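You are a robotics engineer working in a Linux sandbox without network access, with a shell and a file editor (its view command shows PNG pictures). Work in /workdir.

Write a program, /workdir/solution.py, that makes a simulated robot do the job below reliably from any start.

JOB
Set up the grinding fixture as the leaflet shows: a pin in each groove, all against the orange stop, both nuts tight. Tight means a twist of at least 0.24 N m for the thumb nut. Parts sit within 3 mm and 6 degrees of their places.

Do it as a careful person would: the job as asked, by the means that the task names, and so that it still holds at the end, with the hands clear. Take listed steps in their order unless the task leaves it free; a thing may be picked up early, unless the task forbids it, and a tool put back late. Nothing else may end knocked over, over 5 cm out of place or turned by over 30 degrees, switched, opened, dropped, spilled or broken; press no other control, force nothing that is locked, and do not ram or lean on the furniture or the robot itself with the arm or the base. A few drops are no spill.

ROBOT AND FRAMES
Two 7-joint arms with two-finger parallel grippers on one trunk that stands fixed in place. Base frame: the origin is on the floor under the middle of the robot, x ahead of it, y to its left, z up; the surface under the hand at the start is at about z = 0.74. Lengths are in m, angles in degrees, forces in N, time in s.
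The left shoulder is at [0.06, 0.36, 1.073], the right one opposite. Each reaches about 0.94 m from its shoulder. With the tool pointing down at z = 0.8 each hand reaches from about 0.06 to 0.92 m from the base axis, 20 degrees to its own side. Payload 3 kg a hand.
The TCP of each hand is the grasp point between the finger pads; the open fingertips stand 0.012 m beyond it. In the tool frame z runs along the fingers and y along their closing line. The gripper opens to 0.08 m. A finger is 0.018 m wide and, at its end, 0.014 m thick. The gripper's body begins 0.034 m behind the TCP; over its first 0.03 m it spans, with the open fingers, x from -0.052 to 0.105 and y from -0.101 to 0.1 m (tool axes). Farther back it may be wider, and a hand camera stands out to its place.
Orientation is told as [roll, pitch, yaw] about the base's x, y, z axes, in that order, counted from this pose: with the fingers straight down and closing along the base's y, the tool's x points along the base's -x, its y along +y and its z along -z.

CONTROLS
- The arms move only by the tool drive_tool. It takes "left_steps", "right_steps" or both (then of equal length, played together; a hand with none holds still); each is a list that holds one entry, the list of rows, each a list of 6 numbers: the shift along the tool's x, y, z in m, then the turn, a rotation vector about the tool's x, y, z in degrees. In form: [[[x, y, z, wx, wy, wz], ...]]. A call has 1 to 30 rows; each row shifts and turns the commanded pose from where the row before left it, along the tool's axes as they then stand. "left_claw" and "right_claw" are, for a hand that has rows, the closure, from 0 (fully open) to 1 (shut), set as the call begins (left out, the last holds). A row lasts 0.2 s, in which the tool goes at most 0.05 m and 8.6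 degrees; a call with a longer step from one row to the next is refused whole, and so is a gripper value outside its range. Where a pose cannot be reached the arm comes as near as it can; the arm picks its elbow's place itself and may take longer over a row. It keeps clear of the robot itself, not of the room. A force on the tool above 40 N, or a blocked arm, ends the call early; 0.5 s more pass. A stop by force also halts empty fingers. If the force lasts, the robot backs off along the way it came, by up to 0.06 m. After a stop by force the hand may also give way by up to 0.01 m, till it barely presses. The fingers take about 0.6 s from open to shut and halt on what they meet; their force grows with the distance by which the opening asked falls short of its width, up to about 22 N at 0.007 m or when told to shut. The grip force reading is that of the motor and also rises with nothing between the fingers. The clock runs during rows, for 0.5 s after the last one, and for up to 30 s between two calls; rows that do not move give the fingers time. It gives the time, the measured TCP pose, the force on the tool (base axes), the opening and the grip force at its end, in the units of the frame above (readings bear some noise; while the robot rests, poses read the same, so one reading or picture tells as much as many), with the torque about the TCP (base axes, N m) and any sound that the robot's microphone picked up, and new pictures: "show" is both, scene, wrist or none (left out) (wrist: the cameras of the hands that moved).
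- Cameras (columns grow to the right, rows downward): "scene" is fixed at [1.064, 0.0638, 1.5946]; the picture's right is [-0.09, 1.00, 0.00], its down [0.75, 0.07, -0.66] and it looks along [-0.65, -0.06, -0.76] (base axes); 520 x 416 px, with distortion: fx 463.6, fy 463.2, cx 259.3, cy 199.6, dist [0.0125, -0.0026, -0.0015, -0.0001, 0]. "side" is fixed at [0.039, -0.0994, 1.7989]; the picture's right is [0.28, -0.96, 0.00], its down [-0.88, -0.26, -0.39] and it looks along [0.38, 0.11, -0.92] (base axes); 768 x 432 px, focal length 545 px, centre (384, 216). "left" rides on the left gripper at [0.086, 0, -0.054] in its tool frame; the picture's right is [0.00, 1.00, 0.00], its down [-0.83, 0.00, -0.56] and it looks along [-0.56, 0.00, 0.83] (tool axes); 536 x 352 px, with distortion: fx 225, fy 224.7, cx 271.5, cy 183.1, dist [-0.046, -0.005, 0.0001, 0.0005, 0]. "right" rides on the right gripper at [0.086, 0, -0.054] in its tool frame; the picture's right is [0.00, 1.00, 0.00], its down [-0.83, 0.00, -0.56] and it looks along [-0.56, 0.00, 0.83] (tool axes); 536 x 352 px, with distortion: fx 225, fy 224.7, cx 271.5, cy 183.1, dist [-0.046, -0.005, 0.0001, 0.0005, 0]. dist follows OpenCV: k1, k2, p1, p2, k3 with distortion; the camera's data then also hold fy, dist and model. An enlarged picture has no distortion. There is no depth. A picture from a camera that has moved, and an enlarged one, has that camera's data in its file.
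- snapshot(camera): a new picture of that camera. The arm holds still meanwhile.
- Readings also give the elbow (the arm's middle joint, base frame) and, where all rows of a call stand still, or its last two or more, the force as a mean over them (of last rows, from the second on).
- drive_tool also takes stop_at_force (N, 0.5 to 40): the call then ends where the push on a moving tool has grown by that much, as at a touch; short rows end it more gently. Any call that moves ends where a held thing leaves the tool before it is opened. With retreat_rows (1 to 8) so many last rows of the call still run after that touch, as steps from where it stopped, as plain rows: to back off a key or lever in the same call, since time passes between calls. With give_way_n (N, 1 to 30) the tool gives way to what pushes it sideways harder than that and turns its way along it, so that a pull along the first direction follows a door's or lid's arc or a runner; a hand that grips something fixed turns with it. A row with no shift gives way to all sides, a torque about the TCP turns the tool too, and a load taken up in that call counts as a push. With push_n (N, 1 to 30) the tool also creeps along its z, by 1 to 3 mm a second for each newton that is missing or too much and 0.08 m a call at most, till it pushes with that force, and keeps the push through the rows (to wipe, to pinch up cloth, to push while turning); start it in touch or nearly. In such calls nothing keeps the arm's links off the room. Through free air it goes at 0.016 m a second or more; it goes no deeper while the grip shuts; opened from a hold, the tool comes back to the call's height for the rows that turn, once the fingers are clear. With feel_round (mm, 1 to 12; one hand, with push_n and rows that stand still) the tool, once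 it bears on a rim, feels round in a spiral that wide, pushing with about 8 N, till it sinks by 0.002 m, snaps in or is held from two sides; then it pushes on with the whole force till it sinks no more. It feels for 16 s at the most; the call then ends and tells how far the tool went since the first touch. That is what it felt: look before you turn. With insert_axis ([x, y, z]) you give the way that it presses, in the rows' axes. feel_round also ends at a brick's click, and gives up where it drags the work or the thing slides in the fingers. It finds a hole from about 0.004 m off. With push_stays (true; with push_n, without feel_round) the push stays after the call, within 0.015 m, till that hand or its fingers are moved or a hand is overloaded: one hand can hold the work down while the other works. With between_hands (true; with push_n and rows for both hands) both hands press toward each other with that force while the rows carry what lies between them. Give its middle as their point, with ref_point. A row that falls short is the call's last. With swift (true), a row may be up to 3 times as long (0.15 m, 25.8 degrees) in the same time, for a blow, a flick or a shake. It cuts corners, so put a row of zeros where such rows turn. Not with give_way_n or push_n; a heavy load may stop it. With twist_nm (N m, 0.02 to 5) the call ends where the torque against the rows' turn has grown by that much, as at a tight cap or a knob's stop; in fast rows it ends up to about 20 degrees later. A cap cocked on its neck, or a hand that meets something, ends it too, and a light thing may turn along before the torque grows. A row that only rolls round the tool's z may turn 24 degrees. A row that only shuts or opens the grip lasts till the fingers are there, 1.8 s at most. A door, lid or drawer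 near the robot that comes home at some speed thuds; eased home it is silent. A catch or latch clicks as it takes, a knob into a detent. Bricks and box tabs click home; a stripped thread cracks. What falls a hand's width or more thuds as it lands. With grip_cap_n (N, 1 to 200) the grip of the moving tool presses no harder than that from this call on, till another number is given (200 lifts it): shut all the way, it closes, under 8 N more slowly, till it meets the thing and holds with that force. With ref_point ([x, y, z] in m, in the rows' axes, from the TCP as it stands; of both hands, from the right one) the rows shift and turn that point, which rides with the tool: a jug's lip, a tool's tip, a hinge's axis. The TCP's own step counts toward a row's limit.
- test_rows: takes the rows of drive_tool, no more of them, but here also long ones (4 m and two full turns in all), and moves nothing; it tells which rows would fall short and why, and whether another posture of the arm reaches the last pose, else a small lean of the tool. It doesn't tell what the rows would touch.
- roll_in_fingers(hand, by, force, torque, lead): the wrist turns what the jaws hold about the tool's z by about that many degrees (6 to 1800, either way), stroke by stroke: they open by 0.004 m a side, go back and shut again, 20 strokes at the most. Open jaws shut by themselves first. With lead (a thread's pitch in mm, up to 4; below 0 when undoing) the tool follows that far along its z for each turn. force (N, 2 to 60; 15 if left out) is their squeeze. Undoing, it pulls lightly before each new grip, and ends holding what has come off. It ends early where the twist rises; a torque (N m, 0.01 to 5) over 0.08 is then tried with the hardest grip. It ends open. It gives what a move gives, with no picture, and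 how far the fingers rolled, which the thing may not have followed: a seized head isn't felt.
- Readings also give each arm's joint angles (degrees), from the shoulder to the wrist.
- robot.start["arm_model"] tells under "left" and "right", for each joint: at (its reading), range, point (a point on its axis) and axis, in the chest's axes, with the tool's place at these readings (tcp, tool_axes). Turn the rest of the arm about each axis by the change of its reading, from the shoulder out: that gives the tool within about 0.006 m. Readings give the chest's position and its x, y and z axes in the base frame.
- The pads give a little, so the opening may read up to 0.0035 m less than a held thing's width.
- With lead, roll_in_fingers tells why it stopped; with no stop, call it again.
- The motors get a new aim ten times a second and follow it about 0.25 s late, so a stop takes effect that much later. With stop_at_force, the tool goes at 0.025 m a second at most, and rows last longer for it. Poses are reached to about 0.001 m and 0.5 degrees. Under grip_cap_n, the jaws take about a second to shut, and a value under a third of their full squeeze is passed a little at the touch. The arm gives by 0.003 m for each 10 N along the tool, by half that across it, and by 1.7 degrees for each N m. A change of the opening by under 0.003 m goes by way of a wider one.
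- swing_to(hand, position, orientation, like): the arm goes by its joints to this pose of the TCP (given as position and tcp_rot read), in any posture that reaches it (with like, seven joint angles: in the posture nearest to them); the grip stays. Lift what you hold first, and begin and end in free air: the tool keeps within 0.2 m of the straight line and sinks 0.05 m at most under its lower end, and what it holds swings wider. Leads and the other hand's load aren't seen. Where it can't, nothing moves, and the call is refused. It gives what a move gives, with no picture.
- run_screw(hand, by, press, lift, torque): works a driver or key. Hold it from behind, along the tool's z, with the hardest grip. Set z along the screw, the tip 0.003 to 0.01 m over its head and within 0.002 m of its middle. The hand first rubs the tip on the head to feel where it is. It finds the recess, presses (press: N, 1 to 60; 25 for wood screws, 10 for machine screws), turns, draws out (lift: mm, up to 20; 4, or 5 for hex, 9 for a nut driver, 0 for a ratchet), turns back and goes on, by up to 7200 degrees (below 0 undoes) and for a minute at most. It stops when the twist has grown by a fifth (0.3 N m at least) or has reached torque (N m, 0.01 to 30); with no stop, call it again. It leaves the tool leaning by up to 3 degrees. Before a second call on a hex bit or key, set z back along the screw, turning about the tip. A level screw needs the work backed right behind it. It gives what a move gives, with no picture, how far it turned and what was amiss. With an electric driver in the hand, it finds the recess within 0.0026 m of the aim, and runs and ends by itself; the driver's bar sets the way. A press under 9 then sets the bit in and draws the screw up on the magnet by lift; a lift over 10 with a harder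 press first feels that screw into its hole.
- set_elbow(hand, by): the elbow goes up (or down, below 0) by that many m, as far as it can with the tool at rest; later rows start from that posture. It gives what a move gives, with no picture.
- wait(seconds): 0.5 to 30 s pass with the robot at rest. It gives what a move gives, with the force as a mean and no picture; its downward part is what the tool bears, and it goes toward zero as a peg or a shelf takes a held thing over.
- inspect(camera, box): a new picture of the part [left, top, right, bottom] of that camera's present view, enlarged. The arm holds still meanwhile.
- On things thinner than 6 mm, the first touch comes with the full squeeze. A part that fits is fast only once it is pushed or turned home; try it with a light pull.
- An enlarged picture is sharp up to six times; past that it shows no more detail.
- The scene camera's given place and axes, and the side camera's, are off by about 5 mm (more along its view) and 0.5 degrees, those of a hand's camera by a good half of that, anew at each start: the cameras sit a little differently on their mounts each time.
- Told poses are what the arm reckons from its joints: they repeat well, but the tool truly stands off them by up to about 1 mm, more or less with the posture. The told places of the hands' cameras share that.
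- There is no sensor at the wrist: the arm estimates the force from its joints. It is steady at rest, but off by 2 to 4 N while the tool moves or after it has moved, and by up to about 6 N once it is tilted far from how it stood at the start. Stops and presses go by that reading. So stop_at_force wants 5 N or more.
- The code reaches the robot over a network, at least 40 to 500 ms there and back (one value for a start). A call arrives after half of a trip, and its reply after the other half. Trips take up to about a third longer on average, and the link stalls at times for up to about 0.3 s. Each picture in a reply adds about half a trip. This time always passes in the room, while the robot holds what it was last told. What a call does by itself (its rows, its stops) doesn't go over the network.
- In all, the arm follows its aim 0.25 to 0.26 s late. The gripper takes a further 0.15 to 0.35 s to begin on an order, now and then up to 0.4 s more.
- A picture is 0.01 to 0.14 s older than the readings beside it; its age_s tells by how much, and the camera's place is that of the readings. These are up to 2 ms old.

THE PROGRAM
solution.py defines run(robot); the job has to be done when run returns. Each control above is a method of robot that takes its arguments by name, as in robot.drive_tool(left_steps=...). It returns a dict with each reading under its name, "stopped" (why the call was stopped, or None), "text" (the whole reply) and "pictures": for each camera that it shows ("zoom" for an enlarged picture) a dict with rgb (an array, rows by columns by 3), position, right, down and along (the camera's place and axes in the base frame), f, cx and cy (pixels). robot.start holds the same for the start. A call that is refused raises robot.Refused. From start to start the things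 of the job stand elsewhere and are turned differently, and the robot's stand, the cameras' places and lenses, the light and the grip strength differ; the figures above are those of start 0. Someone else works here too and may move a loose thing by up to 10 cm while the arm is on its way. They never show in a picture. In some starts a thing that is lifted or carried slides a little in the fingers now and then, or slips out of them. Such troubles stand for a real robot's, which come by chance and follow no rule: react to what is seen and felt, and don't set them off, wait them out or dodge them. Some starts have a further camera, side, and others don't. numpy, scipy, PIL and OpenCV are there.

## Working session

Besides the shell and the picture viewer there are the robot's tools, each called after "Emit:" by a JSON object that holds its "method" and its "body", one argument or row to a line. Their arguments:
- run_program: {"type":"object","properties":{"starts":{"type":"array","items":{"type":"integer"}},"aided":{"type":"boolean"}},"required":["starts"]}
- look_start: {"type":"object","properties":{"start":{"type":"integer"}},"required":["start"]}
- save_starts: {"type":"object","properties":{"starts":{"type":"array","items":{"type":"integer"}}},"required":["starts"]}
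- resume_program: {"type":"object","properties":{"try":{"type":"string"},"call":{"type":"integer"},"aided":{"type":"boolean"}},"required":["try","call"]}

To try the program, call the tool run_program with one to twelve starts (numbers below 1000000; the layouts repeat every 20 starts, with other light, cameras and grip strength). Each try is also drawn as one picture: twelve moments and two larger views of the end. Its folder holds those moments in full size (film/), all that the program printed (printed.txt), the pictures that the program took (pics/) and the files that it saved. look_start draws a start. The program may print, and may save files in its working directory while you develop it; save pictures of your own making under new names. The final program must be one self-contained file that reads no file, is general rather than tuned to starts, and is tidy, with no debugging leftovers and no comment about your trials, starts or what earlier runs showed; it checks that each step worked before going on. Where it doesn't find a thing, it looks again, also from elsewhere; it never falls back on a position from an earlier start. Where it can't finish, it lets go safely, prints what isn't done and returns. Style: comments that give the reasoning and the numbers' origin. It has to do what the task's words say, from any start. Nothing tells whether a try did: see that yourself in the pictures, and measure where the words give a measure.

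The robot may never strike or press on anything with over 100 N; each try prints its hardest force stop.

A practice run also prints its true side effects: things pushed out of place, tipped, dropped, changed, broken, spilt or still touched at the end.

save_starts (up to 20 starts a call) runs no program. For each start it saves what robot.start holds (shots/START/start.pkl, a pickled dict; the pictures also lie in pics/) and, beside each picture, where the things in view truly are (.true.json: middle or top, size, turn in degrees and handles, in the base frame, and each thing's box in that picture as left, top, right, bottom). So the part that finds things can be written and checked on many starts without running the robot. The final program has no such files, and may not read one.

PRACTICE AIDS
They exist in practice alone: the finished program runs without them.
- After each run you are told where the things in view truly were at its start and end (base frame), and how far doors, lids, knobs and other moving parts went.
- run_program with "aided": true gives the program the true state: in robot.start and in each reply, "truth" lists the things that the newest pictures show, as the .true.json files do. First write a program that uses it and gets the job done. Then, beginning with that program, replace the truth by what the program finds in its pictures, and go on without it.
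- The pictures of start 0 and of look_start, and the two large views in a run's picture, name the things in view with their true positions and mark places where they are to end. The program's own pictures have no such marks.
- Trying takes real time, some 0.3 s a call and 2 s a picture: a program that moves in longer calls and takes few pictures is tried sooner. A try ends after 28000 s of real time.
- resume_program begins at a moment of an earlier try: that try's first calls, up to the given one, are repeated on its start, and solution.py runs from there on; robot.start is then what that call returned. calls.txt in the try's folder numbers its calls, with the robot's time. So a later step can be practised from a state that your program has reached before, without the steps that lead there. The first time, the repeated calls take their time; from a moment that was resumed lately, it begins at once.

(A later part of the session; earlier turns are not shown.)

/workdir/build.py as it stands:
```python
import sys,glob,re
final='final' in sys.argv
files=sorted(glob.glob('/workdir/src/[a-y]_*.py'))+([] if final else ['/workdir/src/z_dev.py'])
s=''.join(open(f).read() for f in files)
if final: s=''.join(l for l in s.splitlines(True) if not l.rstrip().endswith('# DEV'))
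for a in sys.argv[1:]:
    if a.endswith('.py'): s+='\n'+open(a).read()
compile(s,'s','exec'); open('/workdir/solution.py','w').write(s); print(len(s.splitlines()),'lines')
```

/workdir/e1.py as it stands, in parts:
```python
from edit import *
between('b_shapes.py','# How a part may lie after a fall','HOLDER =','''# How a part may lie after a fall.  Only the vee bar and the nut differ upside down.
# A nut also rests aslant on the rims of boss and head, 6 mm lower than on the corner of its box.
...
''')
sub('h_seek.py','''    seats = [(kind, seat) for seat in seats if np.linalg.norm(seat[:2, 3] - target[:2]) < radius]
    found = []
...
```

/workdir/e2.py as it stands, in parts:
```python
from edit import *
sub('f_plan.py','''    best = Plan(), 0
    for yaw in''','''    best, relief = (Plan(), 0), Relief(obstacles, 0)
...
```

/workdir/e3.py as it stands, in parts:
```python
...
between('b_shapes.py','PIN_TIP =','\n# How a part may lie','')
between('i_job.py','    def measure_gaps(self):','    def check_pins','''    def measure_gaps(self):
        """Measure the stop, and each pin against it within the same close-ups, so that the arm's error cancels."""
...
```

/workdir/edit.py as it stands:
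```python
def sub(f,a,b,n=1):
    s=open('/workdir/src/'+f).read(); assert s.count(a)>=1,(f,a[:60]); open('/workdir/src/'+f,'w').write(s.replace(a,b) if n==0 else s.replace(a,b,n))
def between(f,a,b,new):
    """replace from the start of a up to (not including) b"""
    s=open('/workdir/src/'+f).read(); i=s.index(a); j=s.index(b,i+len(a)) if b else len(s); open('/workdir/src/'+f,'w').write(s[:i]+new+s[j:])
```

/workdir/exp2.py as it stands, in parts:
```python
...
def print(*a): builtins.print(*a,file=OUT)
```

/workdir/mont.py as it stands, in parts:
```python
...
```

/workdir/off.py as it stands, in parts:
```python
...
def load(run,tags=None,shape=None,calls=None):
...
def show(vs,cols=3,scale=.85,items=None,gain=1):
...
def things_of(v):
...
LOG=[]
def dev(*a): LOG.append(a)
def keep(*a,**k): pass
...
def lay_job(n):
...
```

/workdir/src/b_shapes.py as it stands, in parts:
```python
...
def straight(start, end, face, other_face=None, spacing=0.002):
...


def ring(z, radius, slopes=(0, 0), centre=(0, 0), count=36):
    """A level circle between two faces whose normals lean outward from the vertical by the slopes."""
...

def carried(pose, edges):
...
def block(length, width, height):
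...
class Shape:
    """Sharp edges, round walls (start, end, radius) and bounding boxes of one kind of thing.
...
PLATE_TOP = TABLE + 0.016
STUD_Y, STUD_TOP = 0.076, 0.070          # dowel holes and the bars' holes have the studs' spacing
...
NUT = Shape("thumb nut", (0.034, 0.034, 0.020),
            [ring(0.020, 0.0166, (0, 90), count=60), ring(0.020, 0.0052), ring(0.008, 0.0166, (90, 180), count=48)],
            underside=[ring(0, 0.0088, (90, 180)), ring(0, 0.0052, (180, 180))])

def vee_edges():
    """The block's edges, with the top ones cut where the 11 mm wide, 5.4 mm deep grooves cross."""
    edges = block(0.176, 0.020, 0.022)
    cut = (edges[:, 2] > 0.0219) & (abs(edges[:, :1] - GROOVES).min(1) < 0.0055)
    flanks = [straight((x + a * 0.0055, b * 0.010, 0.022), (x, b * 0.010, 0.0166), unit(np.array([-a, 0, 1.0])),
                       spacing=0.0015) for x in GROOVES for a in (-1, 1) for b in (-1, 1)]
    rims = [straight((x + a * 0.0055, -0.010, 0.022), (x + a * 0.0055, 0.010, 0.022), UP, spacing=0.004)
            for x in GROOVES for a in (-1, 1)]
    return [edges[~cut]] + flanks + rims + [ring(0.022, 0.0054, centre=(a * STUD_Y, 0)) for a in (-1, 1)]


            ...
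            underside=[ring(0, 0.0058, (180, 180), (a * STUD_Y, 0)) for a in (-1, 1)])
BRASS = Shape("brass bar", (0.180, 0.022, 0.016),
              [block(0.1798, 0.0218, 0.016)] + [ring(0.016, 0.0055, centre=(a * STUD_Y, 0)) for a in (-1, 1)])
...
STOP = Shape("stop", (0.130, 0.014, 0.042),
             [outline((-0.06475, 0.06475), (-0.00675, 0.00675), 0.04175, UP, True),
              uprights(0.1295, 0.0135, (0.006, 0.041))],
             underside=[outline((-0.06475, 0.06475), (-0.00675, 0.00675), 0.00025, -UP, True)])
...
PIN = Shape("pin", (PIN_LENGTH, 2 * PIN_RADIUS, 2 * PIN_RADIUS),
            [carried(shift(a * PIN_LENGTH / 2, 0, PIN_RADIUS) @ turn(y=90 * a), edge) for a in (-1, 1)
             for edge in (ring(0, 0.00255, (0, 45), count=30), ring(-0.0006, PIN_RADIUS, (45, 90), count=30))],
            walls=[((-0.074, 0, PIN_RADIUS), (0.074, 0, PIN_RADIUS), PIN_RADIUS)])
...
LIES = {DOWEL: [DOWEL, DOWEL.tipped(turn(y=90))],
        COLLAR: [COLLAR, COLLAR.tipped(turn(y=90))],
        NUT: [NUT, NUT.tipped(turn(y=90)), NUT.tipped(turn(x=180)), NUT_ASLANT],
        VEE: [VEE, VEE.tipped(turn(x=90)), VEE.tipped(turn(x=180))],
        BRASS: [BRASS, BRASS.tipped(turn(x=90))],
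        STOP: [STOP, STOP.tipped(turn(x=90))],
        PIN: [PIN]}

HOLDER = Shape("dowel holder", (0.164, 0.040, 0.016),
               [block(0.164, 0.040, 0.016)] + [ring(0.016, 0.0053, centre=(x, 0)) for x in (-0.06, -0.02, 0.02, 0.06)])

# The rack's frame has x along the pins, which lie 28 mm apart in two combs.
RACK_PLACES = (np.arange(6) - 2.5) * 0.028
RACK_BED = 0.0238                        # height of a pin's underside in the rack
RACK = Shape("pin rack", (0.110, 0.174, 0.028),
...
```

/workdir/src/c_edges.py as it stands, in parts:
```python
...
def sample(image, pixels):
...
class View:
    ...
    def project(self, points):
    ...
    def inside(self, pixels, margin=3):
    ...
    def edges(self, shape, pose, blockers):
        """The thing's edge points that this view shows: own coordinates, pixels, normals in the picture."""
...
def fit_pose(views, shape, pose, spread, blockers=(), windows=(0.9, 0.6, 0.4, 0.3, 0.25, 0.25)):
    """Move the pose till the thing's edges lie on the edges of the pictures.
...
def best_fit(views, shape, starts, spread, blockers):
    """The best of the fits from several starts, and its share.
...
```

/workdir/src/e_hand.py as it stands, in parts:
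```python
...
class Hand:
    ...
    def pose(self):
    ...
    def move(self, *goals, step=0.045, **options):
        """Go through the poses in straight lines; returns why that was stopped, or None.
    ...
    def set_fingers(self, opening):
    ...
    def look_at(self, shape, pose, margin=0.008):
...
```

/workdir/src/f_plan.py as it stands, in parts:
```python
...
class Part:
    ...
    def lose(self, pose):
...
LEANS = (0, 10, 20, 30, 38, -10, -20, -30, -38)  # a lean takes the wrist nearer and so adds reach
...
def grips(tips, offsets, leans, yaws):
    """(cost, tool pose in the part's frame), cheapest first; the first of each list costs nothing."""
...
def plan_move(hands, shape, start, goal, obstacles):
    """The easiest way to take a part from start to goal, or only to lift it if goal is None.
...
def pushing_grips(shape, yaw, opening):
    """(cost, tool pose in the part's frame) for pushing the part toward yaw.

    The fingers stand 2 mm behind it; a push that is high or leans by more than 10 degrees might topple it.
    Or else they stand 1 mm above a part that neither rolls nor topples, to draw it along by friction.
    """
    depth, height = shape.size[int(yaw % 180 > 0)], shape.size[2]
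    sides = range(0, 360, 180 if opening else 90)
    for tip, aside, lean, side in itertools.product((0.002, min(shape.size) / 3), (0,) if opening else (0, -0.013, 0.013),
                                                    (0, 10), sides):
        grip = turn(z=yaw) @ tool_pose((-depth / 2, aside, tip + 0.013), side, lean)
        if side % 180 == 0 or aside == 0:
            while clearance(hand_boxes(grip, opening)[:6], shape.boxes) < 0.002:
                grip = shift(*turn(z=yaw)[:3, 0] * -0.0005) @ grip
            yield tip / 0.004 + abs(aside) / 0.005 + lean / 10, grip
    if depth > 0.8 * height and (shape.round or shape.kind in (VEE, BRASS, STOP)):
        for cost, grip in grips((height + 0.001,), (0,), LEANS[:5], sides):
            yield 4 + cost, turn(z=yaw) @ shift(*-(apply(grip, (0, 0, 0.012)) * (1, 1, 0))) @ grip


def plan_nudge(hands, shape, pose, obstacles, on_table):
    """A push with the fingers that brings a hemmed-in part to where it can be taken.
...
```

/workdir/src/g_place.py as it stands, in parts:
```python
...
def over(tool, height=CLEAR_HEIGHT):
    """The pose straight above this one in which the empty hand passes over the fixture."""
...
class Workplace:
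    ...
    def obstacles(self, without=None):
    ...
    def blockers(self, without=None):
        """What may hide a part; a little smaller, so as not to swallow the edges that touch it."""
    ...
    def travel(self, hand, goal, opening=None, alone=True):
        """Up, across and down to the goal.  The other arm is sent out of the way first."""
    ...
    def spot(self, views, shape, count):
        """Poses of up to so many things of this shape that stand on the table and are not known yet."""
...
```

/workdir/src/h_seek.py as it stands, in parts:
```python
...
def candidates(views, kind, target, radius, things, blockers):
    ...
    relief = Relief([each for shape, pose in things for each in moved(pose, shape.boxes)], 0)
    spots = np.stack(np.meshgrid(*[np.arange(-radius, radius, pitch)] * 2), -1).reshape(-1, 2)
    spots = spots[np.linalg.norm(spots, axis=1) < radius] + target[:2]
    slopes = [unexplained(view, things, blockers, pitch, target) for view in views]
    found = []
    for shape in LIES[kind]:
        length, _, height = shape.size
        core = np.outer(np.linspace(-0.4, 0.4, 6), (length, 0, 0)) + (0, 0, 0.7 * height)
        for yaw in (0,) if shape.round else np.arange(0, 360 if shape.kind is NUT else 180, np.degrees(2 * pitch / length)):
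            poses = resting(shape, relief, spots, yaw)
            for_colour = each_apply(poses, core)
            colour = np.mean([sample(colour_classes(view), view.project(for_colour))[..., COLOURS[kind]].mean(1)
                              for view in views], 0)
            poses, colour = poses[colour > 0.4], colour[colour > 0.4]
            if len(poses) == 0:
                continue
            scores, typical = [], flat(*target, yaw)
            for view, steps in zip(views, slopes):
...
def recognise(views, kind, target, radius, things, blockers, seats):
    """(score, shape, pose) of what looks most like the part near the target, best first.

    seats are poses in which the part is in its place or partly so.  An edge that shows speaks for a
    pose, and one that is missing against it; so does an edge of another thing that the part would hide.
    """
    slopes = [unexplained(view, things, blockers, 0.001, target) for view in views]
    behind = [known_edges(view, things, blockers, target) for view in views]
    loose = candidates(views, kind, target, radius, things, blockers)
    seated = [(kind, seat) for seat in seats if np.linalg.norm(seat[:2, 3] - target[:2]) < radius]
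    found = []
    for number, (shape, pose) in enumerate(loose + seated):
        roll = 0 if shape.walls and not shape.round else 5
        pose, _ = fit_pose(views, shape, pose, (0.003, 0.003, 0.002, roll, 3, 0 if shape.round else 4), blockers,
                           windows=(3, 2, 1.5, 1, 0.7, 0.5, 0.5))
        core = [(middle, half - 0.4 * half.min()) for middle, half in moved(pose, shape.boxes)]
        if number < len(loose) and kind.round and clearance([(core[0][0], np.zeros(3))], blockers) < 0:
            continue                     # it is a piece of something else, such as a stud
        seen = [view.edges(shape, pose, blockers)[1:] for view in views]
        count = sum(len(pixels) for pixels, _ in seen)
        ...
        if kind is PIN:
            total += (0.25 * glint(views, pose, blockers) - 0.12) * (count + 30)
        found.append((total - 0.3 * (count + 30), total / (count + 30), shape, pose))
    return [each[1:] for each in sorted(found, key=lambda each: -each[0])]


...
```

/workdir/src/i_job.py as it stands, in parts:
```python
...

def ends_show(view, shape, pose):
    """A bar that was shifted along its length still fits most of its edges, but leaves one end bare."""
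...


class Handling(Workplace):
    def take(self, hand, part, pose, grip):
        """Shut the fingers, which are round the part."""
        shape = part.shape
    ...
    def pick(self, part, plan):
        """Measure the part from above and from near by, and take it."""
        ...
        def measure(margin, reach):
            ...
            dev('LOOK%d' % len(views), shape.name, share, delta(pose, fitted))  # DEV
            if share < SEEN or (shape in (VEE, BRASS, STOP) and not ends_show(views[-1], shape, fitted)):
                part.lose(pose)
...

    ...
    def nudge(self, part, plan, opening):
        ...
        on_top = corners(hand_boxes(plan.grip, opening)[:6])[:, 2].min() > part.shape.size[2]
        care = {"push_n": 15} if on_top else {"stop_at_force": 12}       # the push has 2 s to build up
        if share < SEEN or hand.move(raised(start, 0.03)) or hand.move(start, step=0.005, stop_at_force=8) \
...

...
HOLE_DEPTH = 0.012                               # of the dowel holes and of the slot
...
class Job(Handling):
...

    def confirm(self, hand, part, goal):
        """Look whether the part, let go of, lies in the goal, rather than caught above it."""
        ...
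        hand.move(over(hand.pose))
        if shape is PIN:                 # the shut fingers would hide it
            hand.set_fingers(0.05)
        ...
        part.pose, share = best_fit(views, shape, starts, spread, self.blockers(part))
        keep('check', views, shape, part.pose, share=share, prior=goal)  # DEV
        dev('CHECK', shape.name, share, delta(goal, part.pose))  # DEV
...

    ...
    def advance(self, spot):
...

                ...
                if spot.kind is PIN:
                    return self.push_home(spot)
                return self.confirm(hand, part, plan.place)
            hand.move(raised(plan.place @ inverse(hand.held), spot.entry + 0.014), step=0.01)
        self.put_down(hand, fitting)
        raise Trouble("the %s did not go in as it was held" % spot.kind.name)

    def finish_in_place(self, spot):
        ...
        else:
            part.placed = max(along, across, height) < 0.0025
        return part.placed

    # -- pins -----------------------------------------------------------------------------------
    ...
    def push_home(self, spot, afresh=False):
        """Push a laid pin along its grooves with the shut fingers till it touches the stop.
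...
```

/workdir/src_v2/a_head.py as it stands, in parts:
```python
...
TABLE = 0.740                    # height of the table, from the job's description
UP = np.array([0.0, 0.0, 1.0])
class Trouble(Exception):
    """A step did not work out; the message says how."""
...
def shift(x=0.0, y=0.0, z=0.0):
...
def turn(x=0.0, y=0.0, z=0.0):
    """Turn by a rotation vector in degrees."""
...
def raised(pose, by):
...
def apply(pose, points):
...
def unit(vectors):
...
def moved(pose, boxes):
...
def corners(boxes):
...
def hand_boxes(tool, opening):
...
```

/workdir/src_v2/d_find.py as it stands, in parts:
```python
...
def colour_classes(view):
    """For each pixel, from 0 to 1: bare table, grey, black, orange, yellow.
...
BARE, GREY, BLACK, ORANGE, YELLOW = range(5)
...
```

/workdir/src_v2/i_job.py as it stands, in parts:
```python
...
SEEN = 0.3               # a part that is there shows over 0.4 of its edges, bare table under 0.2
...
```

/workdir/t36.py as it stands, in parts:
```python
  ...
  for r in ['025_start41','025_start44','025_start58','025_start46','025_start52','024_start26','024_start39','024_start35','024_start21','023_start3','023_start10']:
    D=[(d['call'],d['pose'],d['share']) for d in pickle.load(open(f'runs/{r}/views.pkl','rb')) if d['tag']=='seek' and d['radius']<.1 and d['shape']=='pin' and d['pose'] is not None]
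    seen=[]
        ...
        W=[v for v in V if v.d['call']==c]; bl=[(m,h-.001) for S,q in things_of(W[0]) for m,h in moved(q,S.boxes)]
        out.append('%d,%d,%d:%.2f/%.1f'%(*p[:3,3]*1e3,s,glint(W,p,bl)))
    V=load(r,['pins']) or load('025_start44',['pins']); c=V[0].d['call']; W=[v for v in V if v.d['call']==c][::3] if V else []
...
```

```bash
cd /workdir && cat > p1.py <<'E'
from edit import *
between('b_shapes.py','def vee_edges():','BRASS = Shape','''# The vee bar's grooves are 11 mm wide and 5.4 mm deep; they cut the top edges of its block.
VEE_BLOCK = block(0.176, 0.020, 0.022)
VEE_FLANKS = [straight((x + a * 0.0055, b * 0.010, 0.022), (x, b * 0.010, 0.0166), unit(np.array([-a, 0, 1.0])),
                       spacing=0.0015) for b in (-1, 1) for x in GROOVES for a in (-1, 1)]
VEE_RIMS = [straight((x + a * 0.0055, -0.010, 0.022), (x + a * 0.0055, 0.010, 0.022), UP, spacing=0.004)
            for x in GROOVES for a in (-1, 1)]
VEE = Shape("vee bar", (0.176, 0.020, 0.022),
            [VEE_BLOCK[(VEE_BLOCK[:, 2] < 0.0219) | (abs(VEE_BLOCK[:, :1] - GROOVES).min(1) >= 0.0055)]]
            + VEE_FLANKS + VEE_RIMS + [ring(0.022, 0.0054, centre=(a * STUD_Y, 0)) for a in (-1, 1)],
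            underside=[ring(0, 0.0058, (180, 180), (a * STUD_Y, 0)) for a in (-1, 1)])
''')
sub('b_shapes.py','''        PIN: [PIN]}
''','''        PIN: [PIN]}
# A vee bar has much the same outline however it lies.  Upright it shows the rims of its grooves, and on
# its side their notches.
MARKS = {VEE: Shape("grooves", VEE.size, VEE_RIMS),
         LIES[VEE][1]: Shape("notches", LIES[VEE][1].size,
                             [np.c_[carried(LIES[VEE][1].upright, edge)[:, :6], np.tile(UP, (len(edge), 2))]
                              for edge in VEE_FLANKS[12:]])}
''')
sub('h_seek.py','''        for yaw in (0,) if shape.round else np.arange(0, 360 if shape.kind is NUT else 180, np.degrees(2 * pitch / length)):
''','''        span = 360 if kind in (NUT, VEE) and abs(shape.upright[2, 2]) < 0.9 else 180
        for yaw in (0,) if shape.round else np.arange(0, span, np.degrees(2 * pitch / length)):
''')
sub('h_seek.py','''        found.append((total - 0.3''','''        if shape in MARKS:
            marked = fit_pose(views, MARKS[shape], pose, (0.001, 0.001, 0, 0, 0, 0), blockers)[1]
            dev('MARK', LIES[kind].index(shape), marked, total / (count + 30))  # DEV
            total += 0.3 * (marked - 0.4) * (count + 30)
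        found.append((total - 0.3''')
E
python3 p1.py; cat > t46.py <<'E'
from off import *
import sys,time
from multiprocessing import Pool
print(MARKS[LIES[VEE][1]].edges[:,2].min(),MARKS[LIES[VEE][1]].edges[:,2].max())
def one(a):
    r,W=a; W=load(r,['seek'],calls=[W]); v=W[0]; LOG.clear()
    things=things_of(v); bl=[(m,h-.001) for s,p in things for m,h in moved(p,s.boxes)]
    f=recognise(W,v.shape,v.d['target'],v.d['radius'],things,bl,v.d['seats'])
    n=lambda p:'%d,%d,%d'%tuple(p[:3,3]*1e3)
    best=[next(('%d:%.2f'%(i,s) for s,k,p in f if k is L),'') for i,L in enumerate(LIES[VEE])]
    mk=[max([(a[3],a[2]) for a in LOG if a[1]==i],default=(0,0)) for i in (0,1)]
    return '%s old %.2f %d new %d %s %s marks %s'%(r[2:3]+r[9:],v.d['share'],v.d['lie'],LIES[VEE].index(f[0][1]),n(f[0][2]),' '.join(best),np.array(mk).ravel())
jobs=[]
for r in '023_start12 023_start16 023_start7 023_start9 024_start21 024_start39 025_start41 025_start46 025_start50 025_start55 025_start57 025_start58 026_start41 026_start43 026_start46 026_start55 026_start57'.split():
    D=[d for d in pickle.load(open(f'runs/{r}/views.pkl','rb')) if d['tag']=='seek' and d['radius']<.1 and d['shape']=='vee bar']
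    seen=[]
    for d in D:
        if len(seen)<2 and d['pose'] is not None and all(np.linalg.norm(d['pose'][:3,3]-p)>.012 for p in seen): seen.append(d['pose'][:3,3]); jobs.append((r,d['call']))
del D
with Pool(2) as p: print('\n'.join(p.map(one,jobs,1)))
E
timeout 570 python3 t46.py
```

```text
0.020000000000000004 0.020000000000000004
312 old 0.61 0 new 0 499,-128,755 0:0.73 1:0.49 2:0.64 marks [0.63 0.76 0.5  0.37]
316 old 0.57 0 new 0 636,-184,755 0:0.73 1:0.42 2:0.58 marks [0.58 0.89 0.4  0.46]
37 old 0.66 1 new 1 660,-46,755 0:0.35 1:0.86 2:0.52 marks [0.45 0.01 0.71 0.92]
37 old 0.61 0 new 2 604,-16,739 0:0.49 1:0.45 2:0.72 marks [0.61 0.   0.48 0.31]
39 old 0.61 1 new 1 708,0,755 0:0.32 1:0.83 2:0.46 marks [0.41 0.11 0.68 0.88]
421 old 0.64 0 new 0 689,-170,739 0:0.78 1:0.46 2:0.62 marks [0.64 0.86 0.44 0.48]
439 old 0.70 0 new 0 482,-10,739 0:0.88 1:0.49 2:0.68 marks [0.7  0.98 0.46 0.51]
541 old 0.52 0 new 0 700,-99,751 0:0.52 1:0.42 2:0.49 marks [0.52 0.42 0.43 0.37]
546 old 0.44 0 new 0 662,-204,770 0:0.52 1:0.43 2:0.48 marks [0.44 0.32 0.43 0.39]
546 old 0.60 0 new 0 664,-193,769 0:0.77 1:0.40 2:0.50 marks [0.59 0.97 0.4  0.38]
550 old 0.63 0 new 0 524,-113,750 0:0.76 1:0.51 2:0.63 marks [0.63 0.85 0.48 0.51]
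555 old 0.64 0 new 0 658,-125,749 0:0.75 1:0.56 2:0.65 marks [0.64 0.77 0.54 0.48]
557 old 0.66 0 new 0 619,-229,739 0:0.82 1:0.47 2:0.65 marks [0.66 0.91 0.45 0.48]
557 old 0.66 1 new 1 601,-57,755 0:0.31 1:0.78 2:0.47 marks [0.43 0.02 0.66 0.82]
558 old 0.65 0 new 0 722,-138,739 0:0.81 1:0.49 2:0.63 marks [0.65 0.95 0.46 0.49]
641 old 0.51 0 new 0 699,-99,748 0:0.50 1:0.41 2:0.52 marks [0.51 0.37 0.43 0.31]
643 old 0.45 0 new 2 615,-173,749 0:0.36 1:0.44 2:0.48 marks [0.45 0.08 0.48 0.26]
643 old 0.37 0 new 2 621,-157,750 0:0.30 1:0.24 2:0.34 marks [0.37 0.16 0.29 0.15]
646 old 0.74 0 new 0 788,-361,740 0:0.92 1:0.54 2:0.71 marks [0.74 0.99 0.51 0.44]
646 old 0.71 0 new 0 667,-196,769 0:0.89 1:0.50 2:0.69 marks [0.71 0.99 0.49 0.46]
655 old 0.67 0 new 0 659,-232,739 0:0.84 1:0.52 2:0.66 marks [0.67 0.95 0.52 0.41]
657 old 0.64 0 new 0 590,-106,755 0:0.79 1:0.48 2:0.65 marks [0.64 0.92 0.47 0.42]
```

```bash
cd /workdir && grep -n "vee bar" runs/026_start41/dev.txt | grep -v "#\|EDGES\|AUDIT" | cut -c1-150 | head -20; cat > t43.py <<'E'
from off import *
V=load('026_start41',['pick'],['vee bar'])[2:4]+[v for v in load('026_start41',['seek'],['vee bar']) if v.d['radius']<.1][:2]
show(V,2,.8,items=lambda v:[(VEE,v.pose)],gain=1.5)
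E
timeout 500 python3 t43.py
```

```text
1:DROPS {'vee bar': (0,), 'pin': (0,), 'brass bar': (0,)}
190:PLAN vee bar right 0.132 [ 0.  0. 19.] lean -0.000 at [ 633.84 -214.19  740.  ]
193:LOOK1 vee bar 0.854 [-0.9  -1.48  0.04][ 0.    0.   -0.01]
195:LOOK2 vee bar 0.805 [ 0.14 -0.03  0.14][ 0.   -0.    0.04]
202:FORCED vee bar 13 27 [ 701.08 -102.46  786.78]
203:TROUBLE the vee bar slipped out of the fingers
220:SEEK vee bar [ 701.08 -102.46  760.  ] 0.115 (0.55, 0, '[ 699. -101.  753.]') (0.47, 0, '[ 702. -101.  751.]') (0.51, 2, '[ 701. -103.  753.]')
226:SEEK vee bar [ 699.41 -101.96  763.93] 0.040 (0.51, 0, '[ 700. -100.  749.]') (0.46, 0, '[ 701. -101.  752.]') (0.52, 2, '[ 700. -100.  749.]')
227:PLAN vee bar right 0.684 [ 0.   0.  17.5] lean -0.000 at [699.95 -99.66 748.88]
230:LOOK1 vee bar 0.482 [-0.15  0.3   0.22][-0.   -0.   -0.18]
232:LOOK2 vee bar 0.407 [ 0.12 -0.01  0.14][-0. -0. -0.]
235:PUT vee bar 0.125 1 [ 630. -200.  740.] -90.000
240:PLAN vee bar right 0.104 [ 0.  0. 19.] lean -0.000 at [ 630.3  -199.88  740.  ]
242:LOOK1 vee bar 0.788 [-0.7   0.39 -0.31][ 0.   -0.   -0.36]
244:LOOK2 vee bar 0.766 [-0.11 -0.04  0.15][ 0.   -0.   -0.03]
248:HELD vee bar 0.652 0.707 [0.28 0.11 0.01][ 0.07 -0.53 -0.27]
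253:SEAT vee bar [ 0.35 -0.36 -0.17][-0.03  0.07  0.04]
256:CHECK vee bar 0.679 [-0.26 -0.06 -0.04][ 0.44  0.   -0.13]
257:PLAN vee bar right 1.959 [ 0.  0. 19.] lean -0.000 at [ 789.08 -101.84  740.  ]
259:LOOK1 vee bar 0.831 [-0.04  0.5  -0.06][ 0.   -0.    0.21]
```

View /workdir/view/a.png

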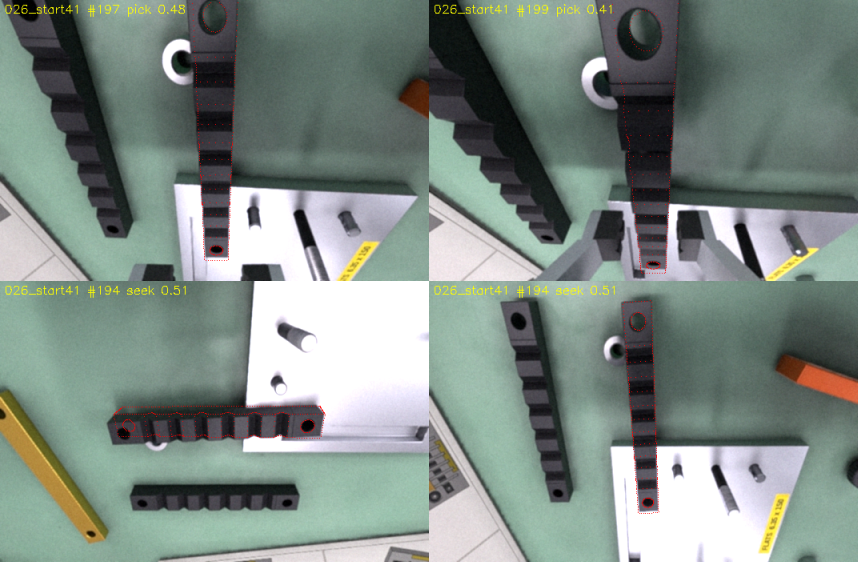

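```bash
cd /workdir && cat > p2.py <<'E'
from edit import *
sub('i_job.py','''class Handling(Workplace):
''','''def mistaken(view, shape, pose):
    """Whether a bar that fits most of its edges is shifted along its length, or lies another way up."""
    if shape.kind is VEE and pose[2, 3] < TABLE + 0.002:
        # Over 0.55 of the grooves' rims show when they are on top, and under 0.2 when they are not.
        if (fit_pose([view], MARKS[VEE], pose, (0.001, 0, 0, 0, 0, 0))[1] > 0.35) != (shape is VEE):
            return True
    ends = view.project(apply(pose, [(a * (shape.size[0] / 2 - 0.004), 0, shape.size[2]) for a in (-1, 1)]))
    bare = sample(colour_classes(view), ends[None])[0, :, BARE] > 0.8
    glaring = sample(view.rgb, ends[None])[0, :, 0] > 230      # a highlight on brass has lost its colour
    return shape in (VEE, BRASS, STOP) and (view.inside(ends) & bare & ~glaring).any()


class Handling(Workplace):
''')
between('i_job.py','def ends_show(','def mistaken(','')
sub('i_job.py','if share < SEEN or (shape in (VEE, BRASS, STOP) and not ends_show(views[-1], shape, fitted)):','if share < SEEN or mistaken(views[-1], shape, fitted):')
# the stop is felt
between('i_job.py','''        if shape is PIN:                 # the shut fingers would hide it''','''        keep('check',''','''        if hand.opening < 0.005:         # shut fingers would hide it
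            hand.set_fingers(0.05)
        views = [hand.look_at(shape, goal)]
        starts = [raised(goal, height) for height in ((0.007, 0.0035, 0) if shape in (VEE, BRASS) else (0,))]
        spread = (0.001, 0.001, 0.001, 1, 1, 0) if shape.round else (0.001, 0.001, 0.0002, 1, 0, 0.3)
        part.pose, share = best_fit(views, shape, starts, spread, self.blockers(part))
''')
sub('i_job.py','''    def confirm(self, hand, part, goal):''','''    def press_stop(self, hand, seat):
        """Press on the stop with the shut fingers; returns whether it is home, which hardly shows from above.

        seat is the tool's pose when it holds the stop in the slot.
        """
        touch = raised(seat, PLATE_TOP - HOLE_DEPTH + STOP.size[2] - corners(hand_boxes(seat, 0)[:6])[:, 2].min())
        hand.move(raised(touch, HOLE_DEPTH + 0.005))
        hand.set_fingers(0)
        hand.move(raised(touch, -0.003), step=0.002, stop_at_force=12)
        dev('PRESS', (hand.pose - touch)[:3, 3] * 1e3)  # DEV
        return hand.pose[2, 3] - touch[2, 3] < 0.002

    def confirm(self, hand, part, goal):''')
sub('i_job.py','''                    return self.push_home(spot)
                return self.confirm''','''                    return self.push_home(spot)
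                if spot.kind is STOP and not self.press_stop(hand, hand.pose):
                    part.lose(plan.place)
                    raise Trouble("the stop is caught above its place")
                return self.confirm''')
sub('i_job.py','''        else:
            part.placed = max(along, across, height) < 0.0025
''','''        elif spot.kind is STOP and max(along, across) < 0.006 and height < spot.entry + 0.003:
            plan = plan_move(self.hands, STOP, goal, goal, self.obstacles(part))
            if plan.hand:
                self.travel(plan.hand, over(plan.pick @ plan.grip))
                if self.press_stop(plan.hand, plan.pick @ plan.grip):
                    self.confirm(plan.hand, part, goal)
        else:
            part.placed = max(along, across, height) < 0.0025
''')
# drawing on top
sub('f_plan.py','''    Or else they stand 1 mm above a part that neither rolls nor topples, to draw it along by friction.
''','''    Or else they stand 3 mm above a part that neither rolls nor topples, to draw it along by friction;
    pointing ahead they would jam.
''')
sub('f_plan.py','''        for cost, grip in grips((height + 0.001,), (0,), LEANS[:5], sides):
            yield 4 + cost, turn(z=yaw) @ shift(*-(apply(grip, (0, 0, 0.012)) * (1, 1, 0))) @ grip
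''','''        for cost, grip in grips((height + 0.003,), (0,), LEANS[:5], sides):
            if grip[0, 2] < 0.01 and abs(grip[1, 2]) < 0.2:
                yield 4 + cost, turn(z=yaw) @ shift(*-(apply(grip, (0, 0, 0.012)) * (1, 1, 0))) @ grip
''')
sub('i_job.py','''        care = {"push_n": 15} if on_top else {"stop_at_force": 12}       # the push has 2 s to build up''','''        care = {"push_n": 15} if on_top else {"stop_at_force": 14}       # the push has 2 s to build up''')
E
python3 p2.py; cat > t47.py <<'E'
from off import *
for n,name,xy in ((13,'vee bar',(744,-166)),(17,'vee bar',(676,-128))):
  for rem in (0,1):
    j=lay_job(n)
    p=min([p for p in j.parts if p.shape.name==name],key=lambda p:np.linalg.norm(p.pose[:2,3]*1e3-xy))
    if rem: j.parts=[q for q in j.parts if q is p or q.shape is not VEE]
    pl,op=plan_nudge(j.hands,p.shape,p.pose,j.obstacles(p),lambda q:True)
    print(n,rem,pl.cost,op,(pl.place-pl.pick)[:3,3]*1e3,pl.grip[:3,3]*1e3,(pl.pick@pl.grip)[:3,2])
E
timeout 500 python3 t47.py; grep -n "def hand_boxes" -A12 src/a_head.py; grep -n "def finger_boxes" -A16 src/a_head.py
```

```text
13 0 8.458352015671647 0.05 [-45.     0.58   0.  ] [ 0.  0. 37.] [ 0.  0. -1.]
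13 1 6.747574289611056 0 [  -1.56 -119.99    0.  ] [111.  -0.  15.] [ 0.  0. -1.]
17 0 6.2297435974628295 0.05 [-21.74  -3.34   0.  ] [ -0.  -22.5  15. ] [ 0.  0. -1.]
17 1 6.2297435974628295 0.05 [-21.74  -3.34   0.  ] [ -0.  -22.5  15. ] [ 0.  0. -1.]
182:def hand_boxes(tool, opening):
183-    return moved(tool, finger_boxes(opening) + HAND_BODY)
165:def finger_boxes(opening):
166-    """The fingers in the tool frame: 14 mm thick at the pads, 26 mm thick farther up."""
167-    inner = opening / 2
168-    return [box((-wide, wide), (side * inner, side * (inner + thick)), z)
169-            for side in (-1, 1)
170-            for wide, thick, z in ((0.009, 0.0145, (-0.005, 0.012)), (0.010, 0.0205, (-0.013, -0.005)),
171-                                   (0.0105, 0.026, (-0.034, -0.013)))]
172-
173-
174-# The rest of the hand in the tool frame: body, connector, camera, wrist with its lug.
175-HAND_BODY = [box((-0.021, 0.021), (-0.102, 0.102), (-0.110, -0.034)),
176-             box((-0.052, -0.020), (-0.017, 0.017), (-0.080, -0.043)),
177-             box((0.020, 0.108), (-0.015, 0.015), (-0.085, -0.047)),
178-             box((-0.050, 0.050), (-0.090, 0.090), (-0.160, -0.107)),
179-             box((-0.060, 0.060), (-0.060, 0.060), (-0.280, -0.160))]
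180-
181-
```

```bash
cd /workdir && python3 build.py && python3 -c "import ast;ast.parse(open('solution.py').read())"
```

```text
2210 lines
```

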